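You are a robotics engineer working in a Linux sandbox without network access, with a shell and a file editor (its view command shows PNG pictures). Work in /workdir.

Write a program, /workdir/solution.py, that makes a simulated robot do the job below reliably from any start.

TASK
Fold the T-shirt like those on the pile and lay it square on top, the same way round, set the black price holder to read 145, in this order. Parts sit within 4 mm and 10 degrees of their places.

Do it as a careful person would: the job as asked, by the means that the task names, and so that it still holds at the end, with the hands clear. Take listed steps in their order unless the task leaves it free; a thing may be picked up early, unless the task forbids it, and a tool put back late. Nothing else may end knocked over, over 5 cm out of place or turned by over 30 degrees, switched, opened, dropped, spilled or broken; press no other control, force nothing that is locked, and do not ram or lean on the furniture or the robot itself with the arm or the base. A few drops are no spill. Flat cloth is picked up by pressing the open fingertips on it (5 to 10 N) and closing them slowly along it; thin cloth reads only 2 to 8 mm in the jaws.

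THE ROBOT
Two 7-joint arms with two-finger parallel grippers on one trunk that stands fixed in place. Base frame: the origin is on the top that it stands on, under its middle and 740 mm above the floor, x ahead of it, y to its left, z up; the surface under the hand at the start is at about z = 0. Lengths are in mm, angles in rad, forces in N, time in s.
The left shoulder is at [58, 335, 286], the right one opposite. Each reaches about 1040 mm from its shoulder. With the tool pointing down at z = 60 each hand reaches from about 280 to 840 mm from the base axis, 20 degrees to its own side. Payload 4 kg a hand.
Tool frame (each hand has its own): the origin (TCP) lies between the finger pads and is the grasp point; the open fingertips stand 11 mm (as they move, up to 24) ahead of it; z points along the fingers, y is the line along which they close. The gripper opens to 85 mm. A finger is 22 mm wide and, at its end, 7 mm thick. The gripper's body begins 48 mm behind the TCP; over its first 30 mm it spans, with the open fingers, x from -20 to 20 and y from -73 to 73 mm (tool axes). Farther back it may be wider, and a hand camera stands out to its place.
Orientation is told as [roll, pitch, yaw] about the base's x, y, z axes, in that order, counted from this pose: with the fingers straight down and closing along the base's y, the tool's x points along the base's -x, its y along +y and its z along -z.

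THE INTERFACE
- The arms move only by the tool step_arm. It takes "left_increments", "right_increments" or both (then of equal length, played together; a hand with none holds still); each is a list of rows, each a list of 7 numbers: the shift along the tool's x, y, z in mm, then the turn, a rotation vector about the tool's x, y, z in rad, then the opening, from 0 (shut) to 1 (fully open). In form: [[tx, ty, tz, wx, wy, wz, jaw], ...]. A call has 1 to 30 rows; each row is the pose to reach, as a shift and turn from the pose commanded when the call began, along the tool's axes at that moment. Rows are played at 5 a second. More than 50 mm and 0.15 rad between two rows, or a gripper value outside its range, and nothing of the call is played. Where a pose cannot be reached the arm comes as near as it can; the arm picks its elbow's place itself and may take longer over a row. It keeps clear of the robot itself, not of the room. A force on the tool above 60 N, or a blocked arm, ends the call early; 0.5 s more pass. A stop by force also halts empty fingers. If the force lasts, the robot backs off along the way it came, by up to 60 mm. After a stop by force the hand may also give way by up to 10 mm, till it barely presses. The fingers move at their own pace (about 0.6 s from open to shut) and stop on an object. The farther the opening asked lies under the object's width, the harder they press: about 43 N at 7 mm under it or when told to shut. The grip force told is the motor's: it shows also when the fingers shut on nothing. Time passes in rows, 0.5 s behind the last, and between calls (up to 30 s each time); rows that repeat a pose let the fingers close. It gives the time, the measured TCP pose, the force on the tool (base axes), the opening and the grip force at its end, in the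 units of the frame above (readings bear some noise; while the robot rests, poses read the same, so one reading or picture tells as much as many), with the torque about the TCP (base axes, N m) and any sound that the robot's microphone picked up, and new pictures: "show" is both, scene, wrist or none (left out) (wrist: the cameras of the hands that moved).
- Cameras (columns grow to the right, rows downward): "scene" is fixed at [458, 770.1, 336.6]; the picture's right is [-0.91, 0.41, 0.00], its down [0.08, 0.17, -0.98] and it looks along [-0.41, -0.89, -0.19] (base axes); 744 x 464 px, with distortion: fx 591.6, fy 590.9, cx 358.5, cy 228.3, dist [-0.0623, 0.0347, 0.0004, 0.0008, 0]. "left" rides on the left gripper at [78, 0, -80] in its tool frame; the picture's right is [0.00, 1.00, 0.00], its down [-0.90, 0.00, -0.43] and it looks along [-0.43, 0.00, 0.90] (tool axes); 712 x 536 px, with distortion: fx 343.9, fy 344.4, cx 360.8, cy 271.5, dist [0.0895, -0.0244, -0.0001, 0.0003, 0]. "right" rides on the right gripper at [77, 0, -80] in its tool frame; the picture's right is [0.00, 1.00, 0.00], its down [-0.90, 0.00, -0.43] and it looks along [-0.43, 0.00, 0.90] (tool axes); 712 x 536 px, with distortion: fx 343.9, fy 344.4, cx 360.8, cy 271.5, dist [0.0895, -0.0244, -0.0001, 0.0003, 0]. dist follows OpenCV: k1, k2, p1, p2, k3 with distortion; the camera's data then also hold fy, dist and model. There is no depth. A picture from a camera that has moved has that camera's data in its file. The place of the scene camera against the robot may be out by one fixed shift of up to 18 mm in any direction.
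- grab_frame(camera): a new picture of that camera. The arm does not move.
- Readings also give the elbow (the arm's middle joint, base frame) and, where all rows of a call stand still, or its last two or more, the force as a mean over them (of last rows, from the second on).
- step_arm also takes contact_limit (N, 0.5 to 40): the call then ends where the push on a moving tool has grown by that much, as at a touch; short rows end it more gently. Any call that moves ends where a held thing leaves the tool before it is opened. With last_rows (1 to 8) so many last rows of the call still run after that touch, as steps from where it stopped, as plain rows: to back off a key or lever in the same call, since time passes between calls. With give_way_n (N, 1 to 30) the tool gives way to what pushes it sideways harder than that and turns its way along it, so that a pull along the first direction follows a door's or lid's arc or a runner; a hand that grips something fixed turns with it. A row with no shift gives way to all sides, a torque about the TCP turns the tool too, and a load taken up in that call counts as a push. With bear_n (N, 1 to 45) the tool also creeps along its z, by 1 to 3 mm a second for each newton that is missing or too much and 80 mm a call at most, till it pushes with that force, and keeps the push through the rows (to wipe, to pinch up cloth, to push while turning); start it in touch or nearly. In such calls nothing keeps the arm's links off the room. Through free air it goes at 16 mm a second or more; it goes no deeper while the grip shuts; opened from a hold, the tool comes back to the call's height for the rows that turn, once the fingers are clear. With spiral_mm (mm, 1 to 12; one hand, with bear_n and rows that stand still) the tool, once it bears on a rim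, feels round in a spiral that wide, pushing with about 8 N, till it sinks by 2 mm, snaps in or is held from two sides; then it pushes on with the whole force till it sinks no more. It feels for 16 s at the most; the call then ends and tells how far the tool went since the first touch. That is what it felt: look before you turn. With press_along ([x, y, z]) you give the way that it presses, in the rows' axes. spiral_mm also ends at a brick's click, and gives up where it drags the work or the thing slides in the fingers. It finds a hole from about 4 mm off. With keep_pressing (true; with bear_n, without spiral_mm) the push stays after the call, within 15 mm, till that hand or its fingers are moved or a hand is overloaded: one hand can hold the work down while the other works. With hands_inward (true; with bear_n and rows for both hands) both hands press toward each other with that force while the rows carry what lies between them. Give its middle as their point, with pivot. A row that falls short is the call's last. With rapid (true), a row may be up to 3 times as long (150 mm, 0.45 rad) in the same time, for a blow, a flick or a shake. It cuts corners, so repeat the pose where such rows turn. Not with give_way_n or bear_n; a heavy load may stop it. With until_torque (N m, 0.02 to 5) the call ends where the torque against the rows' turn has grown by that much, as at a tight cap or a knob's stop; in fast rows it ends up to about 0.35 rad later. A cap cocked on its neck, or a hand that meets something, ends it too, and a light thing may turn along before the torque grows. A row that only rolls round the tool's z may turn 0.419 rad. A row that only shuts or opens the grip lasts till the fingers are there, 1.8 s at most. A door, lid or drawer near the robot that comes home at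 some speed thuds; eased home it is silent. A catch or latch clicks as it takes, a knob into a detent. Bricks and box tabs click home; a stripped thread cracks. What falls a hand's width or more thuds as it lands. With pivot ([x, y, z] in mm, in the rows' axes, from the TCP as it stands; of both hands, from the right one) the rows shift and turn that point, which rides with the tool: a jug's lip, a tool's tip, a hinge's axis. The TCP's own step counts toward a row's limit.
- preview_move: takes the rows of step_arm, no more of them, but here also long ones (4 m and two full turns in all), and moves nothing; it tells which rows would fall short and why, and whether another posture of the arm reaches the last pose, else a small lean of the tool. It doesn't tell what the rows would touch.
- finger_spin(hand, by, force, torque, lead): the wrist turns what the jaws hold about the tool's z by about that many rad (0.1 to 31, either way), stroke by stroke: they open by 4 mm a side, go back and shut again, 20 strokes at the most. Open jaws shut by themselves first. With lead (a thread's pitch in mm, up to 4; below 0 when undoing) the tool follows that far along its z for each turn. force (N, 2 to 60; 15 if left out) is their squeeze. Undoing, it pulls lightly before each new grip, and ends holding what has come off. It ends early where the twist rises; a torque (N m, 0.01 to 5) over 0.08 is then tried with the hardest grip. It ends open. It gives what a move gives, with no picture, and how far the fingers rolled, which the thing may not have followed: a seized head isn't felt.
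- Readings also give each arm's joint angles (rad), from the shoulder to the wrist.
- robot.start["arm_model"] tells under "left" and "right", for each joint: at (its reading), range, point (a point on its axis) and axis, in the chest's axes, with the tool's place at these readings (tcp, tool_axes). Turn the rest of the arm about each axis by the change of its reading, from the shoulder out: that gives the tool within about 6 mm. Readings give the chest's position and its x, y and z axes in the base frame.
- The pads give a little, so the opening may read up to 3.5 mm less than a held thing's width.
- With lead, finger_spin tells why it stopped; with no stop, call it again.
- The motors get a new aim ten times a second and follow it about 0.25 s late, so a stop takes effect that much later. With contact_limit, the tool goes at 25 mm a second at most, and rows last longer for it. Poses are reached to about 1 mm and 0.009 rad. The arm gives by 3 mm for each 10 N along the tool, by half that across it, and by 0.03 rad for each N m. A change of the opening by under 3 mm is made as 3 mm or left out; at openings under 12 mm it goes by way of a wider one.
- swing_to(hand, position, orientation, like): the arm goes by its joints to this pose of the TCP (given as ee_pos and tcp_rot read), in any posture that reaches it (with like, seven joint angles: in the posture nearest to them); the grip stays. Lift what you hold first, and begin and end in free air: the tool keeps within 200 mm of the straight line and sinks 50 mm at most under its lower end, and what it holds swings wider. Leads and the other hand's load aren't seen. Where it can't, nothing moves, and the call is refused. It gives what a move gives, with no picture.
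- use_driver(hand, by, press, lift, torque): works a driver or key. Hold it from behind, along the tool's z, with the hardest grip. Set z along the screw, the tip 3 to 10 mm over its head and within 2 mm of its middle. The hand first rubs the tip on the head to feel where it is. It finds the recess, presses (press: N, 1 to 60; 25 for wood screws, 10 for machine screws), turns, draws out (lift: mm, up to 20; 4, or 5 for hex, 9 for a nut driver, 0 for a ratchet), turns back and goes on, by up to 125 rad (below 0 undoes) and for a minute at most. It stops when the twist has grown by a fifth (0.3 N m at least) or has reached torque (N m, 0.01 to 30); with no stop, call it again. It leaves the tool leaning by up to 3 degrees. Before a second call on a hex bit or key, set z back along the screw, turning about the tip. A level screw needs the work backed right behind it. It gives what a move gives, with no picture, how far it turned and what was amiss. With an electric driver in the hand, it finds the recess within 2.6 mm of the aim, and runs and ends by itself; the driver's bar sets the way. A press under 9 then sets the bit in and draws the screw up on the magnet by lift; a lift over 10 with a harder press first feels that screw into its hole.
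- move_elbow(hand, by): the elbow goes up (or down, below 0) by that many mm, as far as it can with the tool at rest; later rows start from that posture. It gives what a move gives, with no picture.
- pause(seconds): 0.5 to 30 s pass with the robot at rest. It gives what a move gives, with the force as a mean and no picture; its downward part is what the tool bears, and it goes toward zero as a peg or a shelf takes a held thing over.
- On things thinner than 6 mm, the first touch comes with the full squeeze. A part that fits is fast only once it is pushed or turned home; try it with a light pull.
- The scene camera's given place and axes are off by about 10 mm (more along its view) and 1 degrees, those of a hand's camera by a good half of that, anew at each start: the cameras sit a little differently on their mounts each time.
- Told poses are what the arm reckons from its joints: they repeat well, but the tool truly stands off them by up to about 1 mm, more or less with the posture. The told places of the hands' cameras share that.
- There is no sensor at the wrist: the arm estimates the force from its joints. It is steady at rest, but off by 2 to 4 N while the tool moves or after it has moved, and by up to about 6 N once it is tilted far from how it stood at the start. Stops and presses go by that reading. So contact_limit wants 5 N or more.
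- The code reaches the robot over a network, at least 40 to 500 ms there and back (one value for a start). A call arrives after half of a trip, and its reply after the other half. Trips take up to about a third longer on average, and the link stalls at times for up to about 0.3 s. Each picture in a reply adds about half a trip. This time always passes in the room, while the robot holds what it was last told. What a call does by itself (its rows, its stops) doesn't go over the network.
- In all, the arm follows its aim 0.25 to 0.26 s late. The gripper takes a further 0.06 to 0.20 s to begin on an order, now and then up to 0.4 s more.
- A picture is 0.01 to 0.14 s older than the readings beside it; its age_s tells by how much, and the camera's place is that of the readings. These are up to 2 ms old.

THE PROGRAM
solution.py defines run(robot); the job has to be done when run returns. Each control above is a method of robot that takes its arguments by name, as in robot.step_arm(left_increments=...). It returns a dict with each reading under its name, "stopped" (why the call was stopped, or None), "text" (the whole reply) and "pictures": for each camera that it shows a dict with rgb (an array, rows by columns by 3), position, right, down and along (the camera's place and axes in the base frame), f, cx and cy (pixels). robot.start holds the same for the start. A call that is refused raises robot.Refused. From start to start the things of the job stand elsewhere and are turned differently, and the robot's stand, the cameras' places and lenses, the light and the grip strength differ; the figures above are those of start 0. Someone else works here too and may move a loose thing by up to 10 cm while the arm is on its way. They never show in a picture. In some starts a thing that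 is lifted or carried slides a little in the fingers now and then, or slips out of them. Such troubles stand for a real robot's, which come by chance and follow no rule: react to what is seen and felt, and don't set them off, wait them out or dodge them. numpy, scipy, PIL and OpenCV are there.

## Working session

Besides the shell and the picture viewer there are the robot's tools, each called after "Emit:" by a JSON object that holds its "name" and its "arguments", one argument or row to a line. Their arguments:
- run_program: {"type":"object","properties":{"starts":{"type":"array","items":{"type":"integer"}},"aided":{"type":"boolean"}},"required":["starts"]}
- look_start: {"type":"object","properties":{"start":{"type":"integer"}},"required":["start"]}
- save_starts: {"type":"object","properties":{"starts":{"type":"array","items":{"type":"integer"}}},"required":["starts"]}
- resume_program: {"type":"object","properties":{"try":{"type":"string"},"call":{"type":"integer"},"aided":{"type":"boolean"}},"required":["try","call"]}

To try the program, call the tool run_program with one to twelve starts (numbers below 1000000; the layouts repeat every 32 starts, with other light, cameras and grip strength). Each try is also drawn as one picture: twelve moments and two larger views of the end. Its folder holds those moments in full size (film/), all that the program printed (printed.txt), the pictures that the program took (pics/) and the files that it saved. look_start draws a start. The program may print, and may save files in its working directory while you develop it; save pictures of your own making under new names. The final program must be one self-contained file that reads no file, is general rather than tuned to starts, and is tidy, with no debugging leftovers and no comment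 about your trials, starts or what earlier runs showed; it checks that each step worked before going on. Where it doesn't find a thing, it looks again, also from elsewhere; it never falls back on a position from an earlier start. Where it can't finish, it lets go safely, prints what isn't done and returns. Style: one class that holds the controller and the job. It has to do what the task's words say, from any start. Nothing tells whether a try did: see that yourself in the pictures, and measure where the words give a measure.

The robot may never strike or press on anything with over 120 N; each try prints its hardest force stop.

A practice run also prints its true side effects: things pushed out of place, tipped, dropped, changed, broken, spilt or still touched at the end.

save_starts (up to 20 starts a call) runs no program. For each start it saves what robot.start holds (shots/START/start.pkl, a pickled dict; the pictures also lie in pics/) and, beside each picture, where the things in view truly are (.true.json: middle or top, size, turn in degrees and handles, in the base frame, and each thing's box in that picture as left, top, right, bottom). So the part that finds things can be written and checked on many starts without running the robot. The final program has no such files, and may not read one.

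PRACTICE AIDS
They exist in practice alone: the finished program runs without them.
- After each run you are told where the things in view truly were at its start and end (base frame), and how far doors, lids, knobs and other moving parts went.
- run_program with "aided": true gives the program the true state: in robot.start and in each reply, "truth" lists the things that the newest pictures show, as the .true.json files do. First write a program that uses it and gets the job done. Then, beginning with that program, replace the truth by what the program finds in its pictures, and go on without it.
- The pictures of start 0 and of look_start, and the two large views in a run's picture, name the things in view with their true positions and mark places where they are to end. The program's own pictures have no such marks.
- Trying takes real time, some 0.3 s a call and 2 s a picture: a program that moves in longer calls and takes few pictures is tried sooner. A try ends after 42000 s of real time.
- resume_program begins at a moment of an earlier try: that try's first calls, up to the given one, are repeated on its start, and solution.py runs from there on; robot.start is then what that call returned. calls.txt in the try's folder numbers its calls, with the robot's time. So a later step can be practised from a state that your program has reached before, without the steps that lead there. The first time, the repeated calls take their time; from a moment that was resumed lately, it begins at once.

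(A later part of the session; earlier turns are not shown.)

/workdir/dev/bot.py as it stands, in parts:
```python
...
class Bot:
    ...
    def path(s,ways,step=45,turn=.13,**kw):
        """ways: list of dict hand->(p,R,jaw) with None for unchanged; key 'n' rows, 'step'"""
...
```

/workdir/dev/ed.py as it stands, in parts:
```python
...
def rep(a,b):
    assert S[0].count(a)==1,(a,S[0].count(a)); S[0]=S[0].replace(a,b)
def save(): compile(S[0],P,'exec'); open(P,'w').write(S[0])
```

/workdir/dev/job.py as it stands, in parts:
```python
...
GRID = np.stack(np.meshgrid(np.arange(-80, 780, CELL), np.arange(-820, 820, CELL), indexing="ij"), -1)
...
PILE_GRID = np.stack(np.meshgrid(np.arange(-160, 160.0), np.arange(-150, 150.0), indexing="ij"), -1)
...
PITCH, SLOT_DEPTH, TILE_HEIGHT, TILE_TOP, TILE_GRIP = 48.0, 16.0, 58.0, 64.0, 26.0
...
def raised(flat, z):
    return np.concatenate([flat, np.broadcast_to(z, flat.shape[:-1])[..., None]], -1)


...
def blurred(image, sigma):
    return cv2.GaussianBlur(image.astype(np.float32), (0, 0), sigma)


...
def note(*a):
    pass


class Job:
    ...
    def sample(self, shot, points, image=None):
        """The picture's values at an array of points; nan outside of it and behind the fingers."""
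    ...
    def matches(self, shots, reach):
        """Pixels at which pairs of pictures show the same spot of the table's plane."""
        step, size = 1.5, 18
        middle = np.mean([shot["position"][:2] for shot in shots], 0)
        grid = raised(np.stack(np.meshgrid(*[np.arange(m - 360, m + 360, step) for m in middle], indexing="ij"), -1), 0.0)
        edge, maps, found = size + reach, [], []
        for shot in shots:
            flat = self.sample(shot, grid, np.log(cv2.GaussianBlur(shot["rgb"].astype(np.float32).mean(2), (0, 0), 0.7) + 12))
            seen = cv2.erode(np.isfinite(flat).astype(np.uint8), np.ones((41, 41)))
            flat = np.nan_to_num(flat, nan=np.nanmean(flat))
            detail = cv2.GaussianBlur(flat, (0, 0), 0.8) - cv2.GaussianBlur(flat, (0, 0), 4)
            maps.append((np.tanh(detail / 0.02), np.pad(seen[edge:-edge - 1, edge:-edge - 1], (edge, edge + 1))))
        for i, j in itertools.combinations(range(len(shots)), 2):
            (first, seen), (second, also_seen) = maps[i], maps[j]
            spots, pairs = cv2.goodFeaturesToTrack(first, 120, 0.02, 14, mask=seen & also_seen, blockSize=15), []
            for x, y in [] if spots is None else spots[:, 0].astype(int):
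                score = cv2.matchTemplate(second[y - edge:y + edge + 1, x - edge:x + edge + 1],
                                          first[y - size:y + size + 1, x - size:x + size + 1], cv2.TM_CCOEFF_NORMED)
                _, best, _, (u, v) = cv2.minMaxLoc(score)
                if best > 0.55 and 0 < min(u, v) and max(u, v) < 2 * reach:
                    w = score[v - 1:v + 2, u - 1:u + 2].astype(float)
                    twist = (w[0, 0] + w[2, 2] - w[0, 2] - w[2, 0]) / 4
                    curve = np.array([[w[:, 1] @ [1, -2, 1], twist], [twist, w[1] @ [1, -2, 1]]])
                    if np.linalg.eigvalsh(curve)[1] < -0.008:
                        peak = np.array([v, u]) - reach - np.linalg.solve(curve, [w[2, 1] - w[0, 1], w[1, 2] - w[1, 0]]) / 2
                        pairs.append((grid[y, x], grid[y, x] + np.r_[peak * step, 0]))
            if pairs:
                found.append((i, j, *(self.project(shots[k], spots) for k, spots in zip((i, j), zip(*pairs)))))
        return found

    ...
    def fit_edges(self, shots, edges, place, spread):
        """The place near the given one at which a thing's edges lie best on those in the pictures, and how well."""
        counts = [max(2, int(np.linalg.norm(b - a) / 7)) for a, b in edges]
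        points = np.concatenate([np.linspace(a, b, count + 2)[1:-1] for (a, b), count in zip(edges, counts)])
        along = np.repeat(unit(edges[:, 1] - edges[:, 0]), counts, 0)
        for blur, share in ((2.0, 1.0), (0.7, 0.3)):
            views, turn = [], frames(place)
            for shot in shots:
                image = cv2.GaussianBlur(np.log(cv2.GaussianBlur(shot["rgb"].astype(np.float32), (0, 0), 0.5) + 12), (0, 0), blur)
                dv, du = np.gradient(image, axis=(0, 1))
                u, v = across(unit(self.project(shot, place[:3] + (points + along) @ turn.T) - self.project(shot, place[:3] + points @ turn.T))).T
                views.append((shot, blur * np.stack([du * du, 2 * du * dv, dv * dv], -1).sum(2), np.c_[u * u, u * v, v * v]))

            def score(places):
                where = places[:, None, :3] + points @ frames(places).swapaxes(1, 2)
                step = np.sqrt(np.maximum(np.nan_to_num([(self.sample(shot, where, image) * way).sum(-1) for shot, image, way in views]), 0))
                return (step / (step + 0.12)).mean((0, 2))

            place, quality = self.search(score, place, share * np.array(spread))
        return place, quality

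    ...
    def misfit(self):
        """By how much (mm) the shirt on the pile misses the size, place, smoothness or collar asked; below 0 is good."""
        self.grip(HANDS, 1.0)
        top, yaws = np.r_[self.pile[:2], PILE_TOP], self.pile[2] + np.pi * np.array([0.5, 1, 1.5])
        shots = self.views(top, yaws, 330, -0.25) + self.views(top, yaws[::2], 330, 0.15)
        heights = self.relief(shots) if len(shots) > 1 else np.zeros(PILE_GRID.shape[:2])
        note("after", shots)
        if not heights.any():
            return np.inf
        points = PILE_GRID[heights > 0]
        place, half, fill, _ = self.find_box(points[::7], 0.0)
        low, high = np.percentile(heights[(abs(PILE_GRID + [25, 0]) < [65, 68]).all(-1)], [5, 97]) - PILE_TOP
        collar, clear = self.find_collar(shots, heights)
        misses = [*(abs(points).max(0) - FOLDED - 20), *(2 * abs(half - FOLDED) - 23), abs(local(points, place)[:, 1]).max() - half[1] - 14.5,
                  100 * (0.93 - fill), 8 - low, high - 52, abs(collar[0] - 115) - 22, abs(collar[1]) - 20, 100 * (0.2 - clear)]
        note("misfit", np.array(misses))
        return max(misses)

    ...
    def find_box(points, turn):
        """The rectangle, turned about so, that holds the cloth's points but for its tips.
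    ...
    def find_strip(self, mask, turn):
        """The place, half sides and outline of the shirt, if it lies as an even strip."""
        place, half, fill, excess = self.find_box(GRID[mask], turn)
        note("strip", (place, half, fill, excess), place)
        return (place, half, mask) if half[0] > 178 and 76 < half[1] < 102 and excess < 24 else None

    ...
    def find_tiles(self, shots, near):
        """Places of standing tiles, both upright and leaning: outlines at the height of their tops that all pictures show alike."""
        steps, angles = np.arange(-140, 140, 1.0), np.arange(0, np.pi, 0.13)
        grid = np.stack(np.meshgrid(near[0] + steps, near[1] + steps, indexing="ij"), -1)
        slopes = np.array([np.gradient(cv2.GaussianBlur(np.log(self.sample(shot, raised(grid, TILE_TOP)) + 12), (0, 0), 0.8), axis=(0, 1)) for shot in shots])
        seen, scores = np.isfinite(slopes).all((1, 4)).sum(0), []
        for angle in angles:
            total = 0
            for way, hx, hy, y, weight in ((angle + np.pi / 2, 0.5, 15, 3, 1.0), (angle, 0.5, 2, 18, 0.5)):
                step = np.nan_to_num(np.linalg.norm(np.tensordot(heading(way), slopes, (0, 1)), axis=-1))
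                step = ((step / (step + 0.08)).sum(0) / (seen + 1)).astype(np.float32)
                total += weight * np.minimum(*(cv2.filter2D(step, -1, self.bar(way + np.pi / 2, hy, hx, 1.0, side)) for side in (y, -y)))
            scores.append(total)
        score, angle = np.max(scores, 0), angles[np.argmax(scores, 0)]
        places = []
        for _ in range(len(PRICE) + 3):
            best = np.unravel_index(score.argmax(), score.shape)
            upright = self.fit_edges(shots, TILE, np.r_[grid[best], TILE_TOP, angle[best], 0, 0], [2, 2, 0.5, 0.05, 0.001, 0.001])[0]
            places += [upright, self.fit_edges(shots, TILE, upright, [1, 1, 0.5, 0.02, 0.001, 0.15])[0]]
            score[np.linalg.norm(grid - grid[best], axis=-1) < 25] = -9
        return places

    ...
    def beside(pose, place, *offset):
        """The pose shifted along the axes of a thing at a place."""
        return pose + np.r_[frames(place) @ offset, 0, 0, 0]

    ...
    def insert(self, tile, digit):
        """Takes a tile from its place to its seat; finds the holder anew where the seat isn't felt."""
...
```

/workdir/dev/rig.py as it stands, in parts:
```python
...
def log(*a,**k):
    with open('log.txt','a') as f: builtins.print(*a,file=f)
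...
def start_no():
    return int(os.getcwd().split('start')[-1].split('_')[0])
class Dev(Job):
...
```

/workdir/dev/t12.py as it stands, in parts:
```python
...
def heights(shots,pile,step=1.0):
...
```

```bash
cd /workdir && sed -n 1160,1410p dev/job.py; cat dev/rig.py; cat dev/ed.py
```

```text
        for angle in angles:
            total = 0
            for way, hx, hy, y, weight in ((angle + np.pi / 2, 0.5, 15, 3, 1.0), (angle, 0.5, 2, 18, 0.5)):
                step = np.nan_to_num(np.linalg.norm(np.tensordot(heading(way), slopes, (0, 1)), axis=-1))
                step = ((step / (step + 0.08)).sum(0) / (seen + 1)).astype(np.float32)
                total += weight * np.minimum(*(cv2.filter2D(step, -1, self.bar(way + np.pi / 2, hy, hx, 1.0, side)) for side in (y, -y)))
            scores.append(total)
        score, angle = np.max(scores, 0), angles[np.argmax(scores, 0)]
        places = []
        for _ in range(len(PRICE) + 3):
            best = np.unravel_index(score.argmax(), score.shape)
            upright = self.fit_edges(shots, TILE, np.r_[grid[best], TILE_TOP, angle[best], 0, 0], [2, 2, 0.5, 0.05, 0.001, 0.001])[0]
            places += [upright, self.fit_edges(shots, TILE, upright, [1, 1, 0.5, 0.02, 0.001, 0.15])[0]]
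            score[np.linalg.norm(grid - grid[best], axis=-1) < 25] = -9
        return places

    def faces(self, shots, place):
        """The front of a tile in each picture that shows it well: 1 on the tile's colour, less on ink."""
        x, z = np.meshgrid(np.arange(-15, 15, 0.5), np.arange(-3, -40, -0.5))
        turn, faces = frames(place), []
        for shot in shots:
            grey = self.sample(shot, place[:3] + np.stack([x, 0 * x - 3, z], -1) @ turn.T).sum(-1) + 10
            if unit(shot["position"] - place[:3]) @ turn[:, 1] < -0.3 and np.isfinite(grey).all():
                faces.append(np.minimum(grey / np.percentile(grey, 70), 1).astype(np.float32))
        return faces

    @staticmethod
    def likeness(face, digit):
        """How well (up to 1) a tile's front shows this digit, upright."""
        if face.std() < 0.06:
            return 0.0
        ink = cv2.polylines(np.zeros((252, 192), np.uint8), [4 * (np.array(STROKES[digit], np.int32) - [6, 0])], False, 255, 40)
        ink = cv2.resize(ink, (48, 63), interpolation=cv2.INTER_AREA).astype(np.float32)
        return cv2.matchTemplate(np.pad(1 - face, ((5, 0), (0, 0))), ink, cv2.TM_CCOEFF_NORMED).max()

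    def read(self, shots, place):
        """How surely the pictures show a digit of the price on a tile at this place, and which."""
        faces = self.faces(shots, place)
        return max((sum(self.likeness(face, digit) for face in faces) / max(len(faces), 1.1), digit) for digit in PRICE)

    def hand_for(self, point):
        return min(HANDS, key=lambda h: abs(np.linalg.norm(point[:2] - self.shoulder[h][:2]) - 430))

    def views(self, target, yaws, distance, lean=0.0):
        """Pictures of a point from several sides, by the hand that holds a tile or else suits it best."""
        hand = max(HANDS, key=lambda h: (self.holds([h]), h == self.hand_for(target)))
        self.stand_by(OTHER[hand])
        ahead = bearing(target - self.shoulder[hand])
        yaws = sorted(wrap(np.array(yaws) - ahead) + ahead, key=lambda yaw: yaw * np.sign(ahead - self.pose(hand)[3] + 1e-6))
        return [shot for yaw in yaws for shot in self.view(hand, target, yaw, distance, lean)]

    def stand_by(self, hand):
        if np.linalg.norm(self.pose(hand)[:3] - self.rest(hand)[:3]) > 20:
            self.travel({hand: self.rest(hand)})

    def rest(self, hand):
        return np.r_[self.shoulder[hand][:2] + [330, SIDE[hand] * 150], 330, 0, 0, 0]

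    def fronts(self, place):
        """Slanting pictures of the fronts of tiles that stand round this place and are turned like it."""
        front = -frames(place)[:, 1]
        return self.views(place[:3] + 85 * front - 25 * UP, bearing(front) + np.array([-1.0, 0, 1.0]), 200, -0.2)

    def locate_holder(self):
        """Finds the holder from close by: where it last stood, else near there, else anywhere on the table."""
        for reach in (0, 150, 2000):
            near = np.linalg.norm(GRID - self.holder[:2], axis=-1) < max(reach, 150)
            rough = self.find_holder(self.survey(30), near) if reach else self.holder
            shots = self.views(rough[:3], rough[3] + np.pi * np.array([0, 0.5, 1, 1.5]), 190)
            starts = (rough, self.find_holder(shots, near)) if shots else ()
            place, fit = max((self.fit_edges(shots, HOLDER, start, [3, 3, 2, 0.04, 0.03, 0.05]) for start in starts), key=lambda f: f[1], default=(rough, 0))
            note("holder", (place, fit))
            if fit > 0.36:
                self.holder = self.facing(place, self.holder[3])
                return True
        return False

    @staticmethod
    def facing(place, yaw):
        """The place of a thing that is alike from both sides, turned as near to yaw as it can be."""
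        turns = np.round((yaw - place[3]) / np.pi)
        return np.r_[place[:3], place[3] + turns * np.pi, place[4:] * (-1) ** turns]

    def locate_tiles(self, digits):
        """The places of these digits' tiles, as far as they stand on or near the board."""
        shots = self.views(self.board[:3] + 30 * UP, self.board[3] + np.pi * np.array([0, 0.5, 1, 1.5]), 270, -0.15)
        places = self.find_tiles(shots, self.board) if shots else []
        places = [place for place in places if (abs(local(place, self.holder[[0, 1, 3]])) > [85, 25]).any()]
        places = [self.facing(place, places[0][3] + turn) for turn in (0, np.pi) for place in places]
        found = {}
        for first in sorted(places[::len(places) // 2 or 1], key=lambda place: -self.read(shots, place)[0]):
            if not set(digits) <= set(found):
                shots += self.fronts(first)
                readings = sorted(((*self.read(shots, place), place) for place in places), key=lambda reading: reading[0])
                note("read", [(round(r[0], 2), r[1], r[2][:2].round().tolist()) for r in readings[::-1][:5]])
                found = {digit: place for sure, digit, place in readings if sure > 0.75 and digit in digits}
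        return found

    def seat(self, digit):
        """The place of a digit's tile when it is in the holder."""
        return np.r_[self.holder[:3] + frames(self.holder) @ [PITCH * (PRICE.index(digit) - 1), 0, TILE_HEIGHT - SLOT_DEPTH], self.holder[3:]]

    @staticmethod
    def holding(place, yaw, lean):
        """The pose of a hand that holds a tile at a place by its faces, with this yaw and lean against it."""
        turn = frames(place)
        return as_pose(place[:3] - TILE_GRIP * turn[:, 2], turn @ axes([0, 0, 0, yaw, lean, 0]), place[3] + yaw)

    def choose_holds(self, tile, seat):
        """The hands, yaws and leans with which a tile is best taken from its place to its seat."""
        options = []
        for hand, yaw, lean in itertools.product(HANDS, np.pi * np.arange(-2, 3), np.arange(-0.6, 0.61, 0.15)):
            poses = np.array([self.holding(tile, yaw, lean), self.holding(seat, yaw, lean)])
            poses = np.r_[poses, poses + [0, 0, 70, 0, 0, 0]]
            roll = self.posture(hand, poses)[5]
            options.append((self.strain_of(hand, poses).max() + 20 * abs(lean) + abs(roll).max() + 50 * (hand != self.hand_for(tile)), hand, yaw, lean))
        note("holds", [np.round(o[:1] + o[2:], 2).tolist() for o in sorted(options)[:4]])
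        return [option[1:] for option in sorted(options)[:4]]

    def missing(self):
        """The digits that the holder doesn't show in their seats."""
        shots = self.fronts(self.seat(PRICE[1]))
        readings = {digit: self.read(shots, self.seat(digit)) for digit in PRICE}
        note("seated", readings)
        return [digit for digit, (sure, seen) in readings.items() if sure < 0.5 or seen != digit]

    @staticmethod
    def beside(pose, place, *offset):
        """The pose shifted along the axes of a thing at a place."""
        return pose + np.r_[frames(place) @ offset, 0, 0, 0]

    def take_tile(self, hand, pose, tile):
        """Grips a tile by its faces and draws it out of its stand, if it is there."""
        self.move({hand: self.beside(pose, tile, 0, 0, TILE_GRIP + 12)})
        if self.move({hand: pose}, speed=25, contact_limit=9):
            self.grip([hand], 0.0)
        if abs(self.gap(hand) - 6) > 1:
            self.grip([hand], 0.3)
        self.move({hand: self.beside(pose, tile, 0, 0, 20)}, speed=50)
        self.move({hand: self.beside(pose, tile, 0, 0, 80)})
        return self.holds([hand])

    def sound(self, hand, pose, seat, along=0.0, aside=0.0):
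        """Lowers the held tile a little off its seat till it touches. Gives how high above the seat the hand has stopped."""
        now = self.pose(hand)
        height = (now - pose)[:3] @ frames(seat)[:, 2]
        clear = min(height + SLOT_DEPTH + 4, 3 * SLOT_DEPTH)
        self.move({hand: self.beside(now, seat, 0, 0, clear - height)}, {hand: self.beside(pose, seat, along, aside, clear)}, speed=60)
        self.move({hand: self.beside(pose, seat, along, aside, -7)}, speed=20, contact_limit=7)
        note("sound", (along, aside, (self.pose(hand) - pose)[:3] @ frames(seat)))
        return (self.pose(hand) - pose)[:3] @ frames(seat)[:, 2]

    def put_tile(self, hand, pose, seat):
        """Sets the held tile into a slot and lets go, or else keeps it.

        The tile may have slid in the fingers, so where the hand stops high it sounds the rim, then round the slot.
        """
        self.move({hand: self.beside(pose, seat, 0, 0, 80)})
        note("tile", hand)
        height = self.sound(hand, pose, seat) if self.holds([hand]) else -99
        seated = abs(height) < 5
        if 5 <= height < 40:
            rim = self.sound(hand, pose, seat, 0, 7)
            seated = any(self.holds([hand]) and 10 < rim - self.sound(hand, pose, seat, *offset) < SLOT_DEPTH + 5 for offset in SOUNDINGS)
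        if seated:
            self.grip([hand], self.gap(hand) / 85 + 0.1)
        self.move({hand: self.beside(self.pose(hand), seat, 0, 0, 70)}, speed=80)
        return seated

    def insert(self, tile, digit):
        """Takes a tile from its place to its seat; finds the holder anew where the seat isn't felt."""
        tile = np.r_[tile[:3], self.holder[3] + wrap(tile[3] - self.holder[3]), tile[4:]]
        for hand, yaw, lean in self.choose_holds(tile, self.seat(digit)):
            pose = self.holding(tile, yaw, lean)
            if self.travel({hand: np.r_[self.beside(pose, tile, 0, 0, 70), 0.3]}):
                break
        else:
            return False
        self.take_tile(hand, pose, tile)
        for _ in range(3):
            if self.holds([hand]) and self.put_tile(hand, self.holding(self.seat(digit), yaw, lean), self.seat(digit)):
                return True
            if not self.holds([hand]) or not self.locate_holder():
                break
        if self.holds([hand]):
            self.put_tile(hand, pose, tile)
        return False

    def set_price(self):
        """Puts the tiles into the holder one by one, looking anew before each, till it reads the price."""
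        self.boxes["pile"] = (*self.boxes["pile"][:5], PILE_TOP + 50)
        del self.boxes["board"], self.boxes["holder"]
        missing, failures = list(PRICE), 0
        while failures < 5 and self.locate_holder():
            tiles = self.locate_tiles(missing)
            note("tiles", tiles)
            if tiles and len(missing) == len(PRICE):
                self.holder = self.facing(self.holder, next(iter(tiles.values()))[3])
            digit = min(tiles, key=lambda d: np.linalg.norm(tiles[d][:2] - self.holder[:2]), default=None)
            if digit and self.insert(tiles[digit], digit):
                missing.remove(digit)
            else:
                failures += 1
                if not digit:
                    self.board = self.find_board(self.survey(15 * failures))
            if not (missing and digit) and self.locate_holder():
                missing = self.missing()
                if not missing:
                    return True
        return False

    # ------------------------------------------------------------------ the job

    def map_table(self, shots):
        """Notes the things to keep clear of, and chooses the lane in which the shirt is folded."""
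        self.pile, fit = self.find_pile(shots)
        self.boxes["pile"] = (*self.pile, *(FOLDED + 10), PILE_TOP + 4)
        self.holder = self.find_holder(shots)
        self.board = self.find_board(shots)
        self.boxes["holder"] = (*self.holder[[0, 1, 3]], 78, 25, 35)
        self.boxes["board"] = (*self.board[[0, 1, 3]], 75, 100, TILE_TOP + 2)
        mask = self.find_shirt(shots)[0]
        if fit < 0.75 or not mask.any():
            return False
        y = GRID[mask][:, 1].mean()
        self.ahead, self.edge = -np.sign(np.cos(self.pile[2])), self.find_edge(shots, y)
        if self.ahead > 0:
            self.hem_x = np.clip(self.edge - 410, 145, 200)
        else:
            # A pile faces the shop, so there may be a wall at the edge beyond its collars.
            self.hem_x, self.wall = min(self.edge - 50, 720), self.edge
        self.lane = self.choose_lane(y)
        note("map", (self.pile, fit, self.edge, self.lane))
        return True

    def run(self):
        if not any(self.map_table(self.survey(shift)) for shift in (0, 50)):
            print("Not done: the shirt or its pile was not found, so nothing was folded and the price is not set.")
        elif not self.fold_shirt():
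            print("Not done: the shirt does not lie folded on the pile, and the price is not set.")
        elif not self.set_price():
            print("Not done: the holder does not read", PRICE)
        self.put_down()
        self.travel({h: np.r_[self.rest(h), 1.0] for h in HANDS})


def run(robot):
    Job(robot).run()
"""dev harness: logging, pickled pictures, resume support"""
import numpy as np, cv2, os, time, pickle, json, builtins, sys
import job
from job import *
np.set_printoptions(suppress=True,linewidth=200,precision=2)
def log(*a,**k):
    with open('log.txt','a') as f: builtins.print(*a,file=f)
job.print=log
def start_no():
    return int(os.getcwd().split('start')[-1].split('_')[0])
class Dev(Job):
    def __init__(s,robot):
        resumed='arm_model' not in robot.start
        if resumed:
            st=pickle.load(open('/workdir/shots/1/start.pkl','rb'))
            robot.start['arm_model']=st['arm_model']; robot.start.setdefault('chest position',st['chest position'])
        s.n=0; s.quiet=False; s.t0=time.time()
        Job.__init__(s,robot)
        if resumed: s.jaw={h:(0. if s.now[h+'_grasp_force']>5 else min(1,s.now[h+'_finger_gap']/85)) for h in HANDS}
    def call(s,name,**kw):
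        t=time.time(); r=Job.call(s,name,**kw); s.n+=1
        if r.get('truth'): s.truth=r['truth']
        for cam,c in (r.get('pictures') or {}).items():
            pickle.dump((c,r.get('truth'),{k:v for k,v in s.now.items() if k not in('pictures','truth','text')}),open(f'm{s.n:03d}_{cam}.pkl','wb'))
        if s.quiet: return r
        extra=[l for l in r['text'].split('\n') if not any(l.startswith(k) for k in('clock','left_','right_','chest','left joints','right joints'))]
        hs=[h for h in HANDS if h+'_increments' in kw or kw.get('hand')==h]
        log(f"[{s.n}] {name[:4]} t={r.get('clock')} T={time.time()-s.t0:.0f}",*(f"{h[0]}{s.pose(h)[:3].round().astype(int).tolist()}{s.pose(h)[3:].round(2).tolist()} F{np.round(s.now[h+'_contact_force']).astype(int).tolist()} g{s.now[h+'_finger_gap']}".replace(' ','') for h in hs),r['stopped'] or '',' | '.join(extra)[:300] if name!='grab_frame' else kw['camera'])
        return r
def ortho(c,z=4,x0=50,x1=650,y0=-600,y1=250,s=1.):
    XX,YY=np.meshgrid(np.arange(x0,x1,s),np.arange(y0,y1,s),indexing='ij')
    uv=Job.project(c,np.stack([XX,YY,XX*0+z],-1)).astype(np.float32)
    return cv2.remap(c['rgb'],uv[...,0],uv[...,1],cv2.INTER_LINEAR)
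def boxes_from(truth):
    B={}
    for i,t in enumerate(truth):
        if 'size' in t and t['name'] in('price holder','number tile','folded t-shirt','number board'):
            B[t['name']+str(i)]=(*t['centre'][:2],np.radians(t['yaw']),t['size'][0]/2,t['size'][1]/2,t['foot_top_z'][1] if t['name']!='number board' else 6)
    return B
def offline(s):
    from plotlay import things
    class R: pass
    r=R(); r.start=pickle.load(open(f'/workdir/shots/{s}/start.pkl','rb')); b=Job(r); b.boxes.update(boxes_from(things(s))); return b
def show(pl):
    return f'cost {pl[0]:.1f} worst {pl[1]:.1f} '+' ; '.join(h[0]+' '+' '.join(str(w[h][3:].round(2).tolist()).replace(' ','') for w in pl[2]) for h in pl[2][0])
def look(b,name):
    b.travel({'right':np.array([330,-330,400,-1.57,0,0.15,1]),'left':np.array([400,100,360,-.5,0,0,1])})
    c=b.picture('right'); cv2.imwrite(name+'.png',ortho(c)[...,::-1]); own(b); return c
def own(b):
    for t in b.truth:
        if t['name']=='blue t-shirt': log('own',np.array(t['own_corners']).astype(int).tolist(),'neck',t['neck'],'open',t['lies_open'],'top',t['top_z'],'corners',np.array(t['corners']).astype(int).tolist()); return t
def fold(p,q,hgt,lead=.4,z0=0,z1=14):
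    p,q=np.array(p,float),np.array(q,float); d=unit(q-p)
    return [aim(p,z0+75),aim(p,z0,free=(.05,.6,.05)),aim(p+(q-p)*.15,hgt*.7+z0),aim((p+q)/2,hgt+z0),aim(p+(q-p)*.85,hgt*.7+z1/2,lean=-d*lead*.7),aim(q,z1,lean=-d*lead),aim(q+d*20,z1+80,lean=-d*lead)]
def lookpile(b,name,c=(383,67)):
    b.travel({'left':np.array([c[0],c[1]-60,400,-1.57,0,0.15,1]),'right':np.array([400,-400,360,0,0,0,1])})
    c=b.picture('left'); cv2.imwrite(name+'.png',ortho(c,z=80,x0=150,x1=600,y0=-200,y1=330,s=.7)[...,::-1]); own(b); return c

def setup(b,S=None):
    if S is None: S=b.survey()
    pickle.dump((S,b.mount),open('survey.pkl','wb')); return b.map_table(S)
def resume_setup(b,run):
    S,b.mount=pickle.load(open(f'/workdir/runs/{run}_start{start_no()}/survey.pkl','rb')); return setup(b,S)
def snap(b,name,mv,grips=()):
    m,v=mv; im=np.nan_to_num(np.nanmean(v,0)).astype(np.uint8)[...,::-1].copy(); P=lambda p:(int((p[1]+820)/2),int((p[0]+80)/2))
    cv2.drawContours(im,cv2.findContours(m.astype(np.uint8),0,1)[0],-1,(255,255,255),1)
    for p,n in grips: cv2.line(im,P(p-17*n),P(p+17*n),(0,0,255),2)
    t=[t for t in getattr(b,'truth',[]) if t['name']=='blue t-shirt']
    for k,c in enumerate(t[0]['own_corners'] if t else []): cv2.circle(im,P(c),3,[(0,255,255),(0,160,255),(255,0,255),(255,160,255)][k],-1)
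    cv2.putText(im,f'{start_no()} {name}',(130,62),0,.45,(255,255,255))
    b.snaps=getattr(b,'snaps',0)+1
    cv2.imwrite(f's{b.snaps:02d}.png',im[50:370,125:445]); pickle.dump((m,v.astype(np.float16)[:,40:400,100:480],t,name),open(f's{b.snaps:02d}.pkl','wb'))

import warnings; warnings.simplefilter('ignore')
CUR={}
def _note(kind,a=None,c=None):
    b=CUR.get('b')
    if kind in('pick','carry'):
        if a[1]>8 or kind=='pick': log(kind,show(a)[:260])
    elif kind in('look','trail'): snap(b,kind,a,c or ())
    elif kind=='after':
        b.cycle=getattr(b,'cycle',0)+1; pickle.dump((a,b.pile,getattr(b,'truth',None)),open(f'after{b.cycle}.pkl','wb')); log('AFTER',b.n,int(time.time()-b.t0))
        if getattr(b,'truth',None): verdict(b)
    elif kind=='cycle': log('CYCLE',a,b.n,int(time.time()-b.t0))
    elif kind in('apex','hem','quarter','grips','shoulders'):
        log('DO',kind); f=f's{b.snaps:02d}.png'; im=cv2.imread(f); P=lambda p:(int((p[1]+820)/2)-125,int((p[0]+80)/2)-50)
        for p,n in c: cv2.line(im,P(p-17*n),P(p+17*n),(0,0,255),2)
        cv2.putText(im,kind,(100,12),0,.45,(255,255,0)); cv2.imwrite(f,im)
    elif kind in('strip','packet'):
        log(kind.upper(),a); f=f's{b.snaps:02d}.png'; im=cv2.imread(f); q=placed(ring(*a[1],0)[:,0,:2],c); cv2.polylines(im,[np.c_[(q[:,1]+820)/2-125,(q[:,0]+80)/2-50].astype(np.int32)],True,(0,255,0)); cv2.imwrite(f,im)
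    elif kind=='tile':
        tcp,T=b.tool(a); L=[t for t in b.now.get('truth') or getattr(b,'truth',[]) if t['name']=='number tile']
        if L: t=min(L,key=lambda t:np.linalg.norm(t['centre']-tcp)); log('INHAND',((t['centre']-tcp)@T).round(1),t['yaw'],t['tilt'],b.now[a+'_finger_gap'])
    elif kind=='scene':
        if getattr(b,'film',0): b.call('grab_frame',camera='scene')
    elif kind=='hemfit':
        log('FIT',a)
        if b is not None and getattr(b,'snaps',0):
            f=f's{b.snaps:02d}.png'; im=cv2.imread(f); q=placed(SHIRT,c); cv2.polylines(im,[np.c_[(q[:,1]+820)/2-125,(q[:,0]+80)/2-50].astype(np.int32)],True,(0,255,0)); cv2.imwrite(f,im)
    else: log(kind.upper(),a)
job.note=_note
_init=Dev.__init__
def _i(s,robot): _init(s,robot); CUR['b']=s
Dev.__init__=_i

def verdict(b):
    t=[t for t in b.truth if t['name']=='blue t-shirt'][0]; P=max((t for t in b.truth if t['name']=='folded t-shirt'),key=lambda t:t['centre'][2])
    a=np.radians(P['yaw']+90); a=b.pile[2]+wrap(2*(a-b.pile[2]))/2; pl=np.r_[P['centre'][:2],a]
    log('VERDICT corners',local(np.array(t['corners']),pl).round().tolist(),'own',local(np.array(t['own_corners']),pl).round().tolist(),'neck',local(np.array(t['neck']),pl).round().tolist(),t['neck'][2],'top',t['top_z'],'pile',P['centre'],P['yaw'])
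def pilepics(b):
    b.grip(HANDS,1.0); b.stand_by('right'); out=[]
    for yaw,lean in((b.pile[2]+np.pi/2,0),(b.pile[2]+np.pi,-.6),(b.pile[2]-np.pi/2,-.6)):
        out+=b.view('left',np.r_[b.pile[:2],85],yaw,300,lean)
    verdict(b); return out
def run_no(): return int(os.getcwd().split('/')[-1][:3])
"""tiny editing helpers for job.py"""
P='/workdir/dev/job.py'; S=[open(P).read()]
def cut(a,b,new):
    s=S[0]; assert s.count(a)==1,(a,s.count(a)); i=s.index(a); j=s.index(b,i+1) if b else len(s); S[0]=s[:i]+new+s[j:]
def rep(a,b):
    assert S[0].count(a)==1,(a,S[0].count(a)); S[0]=S[0].replace(a,b)
def save(): compile(S[0],P,'exec'); open(P,'w').write(S[0])
```

```bash
cd /workdir && ls runs | tail -14; d=$(ls -d runs/048_start* | head -1); ls $d | head -30; ls $d/pics | head -8; ls $d/pics | wc -l; head -c 1500 $d/calls.txt; echo; cat $d/pics/$(ls $d/pics | grep json | grep -v true | head -3 | tail -1); df -h /workdir | tail -1; cat dev/t19.py
```

```text
047_start177
047_start181
048_start192
048_start193
048_start195
048_start200
048_start203
048_start207
048_start210
048_start212
048_start214
048_start217
048_start218
048_start221
after1.pkl
calls.txt
film
film.png
log.txt
m003_left.pkl
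m004_right.pkl
m006_left.pkl
m007_right.pkl
m009_left.pkl
m010_right.pkl
m012_left.pkl
m013_right.pkl
m015_left.pkl
m016_right.pkl
m018_left.pkl
m019_right.pkl
m028_left.pkl
m030_left.pkl
m040_right.pkl
m042_right.pkl
m053_left.pkl
m054_right.pkl
m068_left.pkl
m069_right.pkl
m080_left.pkl
m081_right.pkl
m091_left.pkl
m092_right.pkl
m103_left.pkl
000_left.json
000_left.png
000_right.json
000_right.png
000_scene.json
000_scene.png
004_left.json
004_left.png
272
1 6.8 s step_arm
2 9.5 s step_arm
3 9.7 s grab_frame
4 10.0 s grab_frame
5 13.2 s step_arm
6 13.3 s grab_frame
7 13.6 s grab_frame
8 16.0 s step_arm
9 16.2 s grab_frame
10 16.5 s grab_frame
11 19.3 s step_arm
12 19.4 s grab_frame
13 19.7 s grab_frame
14 22.5 s step_arm
15 22.7 s grab_frame
16 23.0 s grab_frame
17 36.3 s step_arm
18 36.5 s grab_frame
19 36.8 s grab_frame
20 43.9 s step_arm
21 45.8 s step_arm
22 48.1 s step_arm
23 55.6 s step_arm
24 59.3 s step_arm
25 66.8 s step_arm
26 68.0 s step_arm
27 71.7 s step_arm
28 71.9 s grab_frame
29 74.2 s step_arm
30 74.4 s grab_frame
31 79.6 s step_arm
32 82.2 s step_arm
33 84.4 s step_arm
34 88.1 s step_arm
35 89.4 s step_arm
36 90.7 s step_arm
37 93.5 s step_arm
38 101.0 s step_arm
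39 104.6 s step_arm
40 104.8 s grab_frame
41 106.6 s step_arm
42 106.7 s grab_frame
43 112.4 s step_arm
44 113.7 s step_arm
45 116.0 s step_arm
46 123.2 s step_arm
47 126.2 s step_arm
48 132.9 s step_arm
49 138.1 s step_arm
50 139.4 s step_arm
51 140.7 s step_arm
52 147.3 s step_arm
53 147.5 s grab_frame
54 147.8 s grab_frame
55 155.9 s step_arm
56 158.0 s swing_to
57 160.3 s swing_to
58 161.9 s step_arm
59 164.4 s step_arm
60 171.5 s step_arm
61 176.2 s step_arm
62 178.4 s step_arm
63 183.9 s step_arm
64 185.2 s step_arm
65 186.6 s step_arm
66 193.3 s step_arm
67 195.5 s step_arm
68 195.7 s grab_frame
69 195.9 s grab_frame
70 204.2 s step_arm
71 205.5 s step_arm
72 207.8 s step_arm
73 210.5 s step_arm
74 214.6 s step_arm
75 217.2 s step_arm
76 222.3 
{"position": [-407.9, 699.1, 413.6], "right": [-0.7036, -0.7106, 0.0], "down": [-0.1864, 0.1846, -0.965], "along": [0.6857, -0.679, -0.2623], "f": 591.6, "cx": 358.5, "cy": 228.3, "fy": 590.9, "dist": [-0.0623, 0.0347, 0.0004, 0.0008, 0], "model": "radial", "age_s": 0.106}/dev/vda        252G   11G   71G  14% /
import glob
from rig import *
job.note=lambda k,a=None,c=None: k=='misfit' and print(a)
b=Job.__new__(Job); b.grip=lambda *a:0
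for f in sorted(glob.glob(f'/workdir/runs/{sys.argv[1]}*/after*.pkl')):
    S,b.pile,T=pickle.load(open(f,'rb')); Q=[S,[]]; b.views=lambda *a:Q.pop(0); print(f[-18:-4],end=' '); b.misfit()
```

```bash
cd /workdir/dev && cat > /tmp/e1.py <<'EOF'
import sys; sys.path.insert(0,'/workdir/dev')
from ed import *
rep('''        place, half, fill, _ = self.find_box(points[::7], 0.0)
''','''        place, half, fill, _ = self.find_box(PILE_GRID[::2, ::2][heights[::2, ::2] > 0], 0.0)
''')
rep('100 * (0.93 - fill)','100 * (0.92 - fill)')
rep('''        place, half, fill, excess = self.find_box(GRID[mask], turn)
        note("strip", (place, half, fill, excess), place)''','''        place, half, _, excess = self.find_box(GRID[mask], turn)
        note("strip", (place, half, excess), place)''')
rep('''np.log(cv2.GaussianBlur(shot["rgb"].astype(np.float32).mean(2), (0, 0), 0.7) + 12)''','''np.log(blurred(shot["rgb"].mean(2), 0.7) + 12)''')
rep('''cv2.GaussianBlur(flat, (0, 0), 0.8) - cv2.GaussianBlur(flat, (0, 0), 4)''','''blurred(flat, 0.8) - blurred(flat, 4)''')
rep('''cv2.GaussianBlur(np.log(cv2.GaussianBlur(shot["rgb"].astype(np.float32), (0, 0), 0.5) + 12), (0, 0), blur)''','''blurred(np.log(blurred(shot["rgb"], 0.5) + 12), blur)''')
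rep('''cv2.GaussianBlur(np.log(self.sample(shot, raised(grid, TILE_TOP)) + 12), (0, 0), 0.8)''','''blurred(np.log(self.sample(shot, raised(grid, TILE_TOP)) + 12), 0.8)''')
save()
EOF
python3 /tmp/e1.py && grep -n GaussianBlur job.py; python3 t19.py 048 ; awk 'length>150' job.py | wc -l; awk 'length>140' job.py | wc -l; awk 'length>130' job.py | wc -l; awk 'length>120' job.py | wc -l; ls /workdir/dev
```

```text
129:    return cv2.GaussianBlur(image.astype(np.float32), (0, 0), sigma)
tart192/after1 [-15.5   -2.5  -11.02 -22.64  -0.18  -4.31 -14.    -8.    -7.   -17.   -25.29]
tart193/after1 [ -7.5   -5.5  -20.26 -19.32  -6.47  -4.79 -10.   -20.   -17.     8.    -9.35]
tart195/after1 [-20.5   -5.5   -8.89 -22.64  -3.18  -4.02 -18.    -6.   -19.    -2.   -12.02]
tart200/after1 [-17.5   -7.5   -6.77 -16.26  -6.37  -3.34  -8.   -14.    -9.    -9.    -8.94]
tart203/after1 [ -7.5   -2.5  -19.53 -18.38  -0.31  -4.25 -14.   -10.   -20.    -1.   -11.09]
tart207/after1 [-20.5  -12.5   -4.33 -21.96  -9.2   -5.66 -18.    -8.    -6.     4.   -13.26]
tart207/after2 [-14.5   -8.5   -7.94 -11.52   3.02  -2.7  -18.    -8.    -3.    -2.    -6.64]
tart210/after1 [-16.5   17.5   -8.72   2.93   3.15  -2.03 -14.    -8.   -13.   -15.   -12.5 ]
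tart210/after2 [-20.5    1.5   -6.77 -14.13   1.56  -4.26 -10.   -10.   -21.   -10.   -17.56]
tart212/after1 [-17.5  -10.5  -11.02 -22.64  -4.18  -4.1  -16.   -14.   -16.   -20.   -23.48]
tart214/after1 [-12.5   -6.5  -18.16 -19.5   -3.7   -4.83 -12.    -4.   -14.    -2.   -10.29]
tart217/after1 [-16.5    2.5   -8.24 -11.65  -0.51  -2.76 -18.    -6.    -5.   -14.   -15.06]
tart218/after1 [-24.5   -6.5   -2.51 -14.13  -4.44  -4.79 -14.    -6.    -4.    -1.   -14.81]
tart221/after1 [-12.5   -5.5  -20.95 -11.95  -7.06  -4.55  -8.    -8.   -21.    -5.    -9.83]
8
24
43
80
__pycache__
bot.py
build.py
cal.py
dry.py
e1.py
e2.py
ed.py
exp.py
exp031.py
faces.pkl
job.py
job_c5.py
job_c6.py
job_c7.py
job_c8.py
job_m1.py
job_m7.py
kin.py
log.txt
map0.pkl
map1.pkl
map10.pkl
map11.pkl
map12.pkl
map13.pkl
map14.pkl
map15.pkl
map16.pkl
map17.pkl
map19.pkl
map2.pkl
map21.pkl
map24.pkl
map3.pkl
map4.pkl
map5.pkl
map6.pkl
map7.pkl
map8.pkl
map9.pkl
mkmaps.py
plotlay.py
rig.py
see.py
seg.py
strips.py
stub.py
t1.py
t10.py
t11.py
t12.py
t13.py
t14.py
t15.py
t16.py
t17.py
t18.py
t19.py
t2.py
t20.py
t21.py
t22.py
t23.py
t24.py
t25.py
t26.py
t27.py
t28.py
t29.py
t3.py
t30.py
t31.py
t32.py
t33.py
t4.py
t5.py
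t6.py
t7.py
t8.py
t9.py
tints.pkl
track.py
var
ws.py
xfer.py
```

```bash
cd /workdir && cp dev/exp.py dev/exp_whole.py && cat > dev/exp.py <<'EOF'
from rig import *
OFF={224:(0,0),227:(4,0),245:(0,3),230:(-4,-2.5),233:(6,1),236:(0,0)}
class Run(Dev):
    def fold_shirt(s): return True
    def put_tile(s,hand,pose,seat):
        o=OFF.get(start_no(),(0,0))
        return Dev.put_tile(s,hand,s.beside(pose,seat,*o,0),seat)
    def set_price(s):
        r=Dev.set_price(s); log('PRICE',r,s.n,int(time.time()-s.t0)); return r
def run(robot):
    Run(robot).run()
EOF
```

```text
(no output)
```

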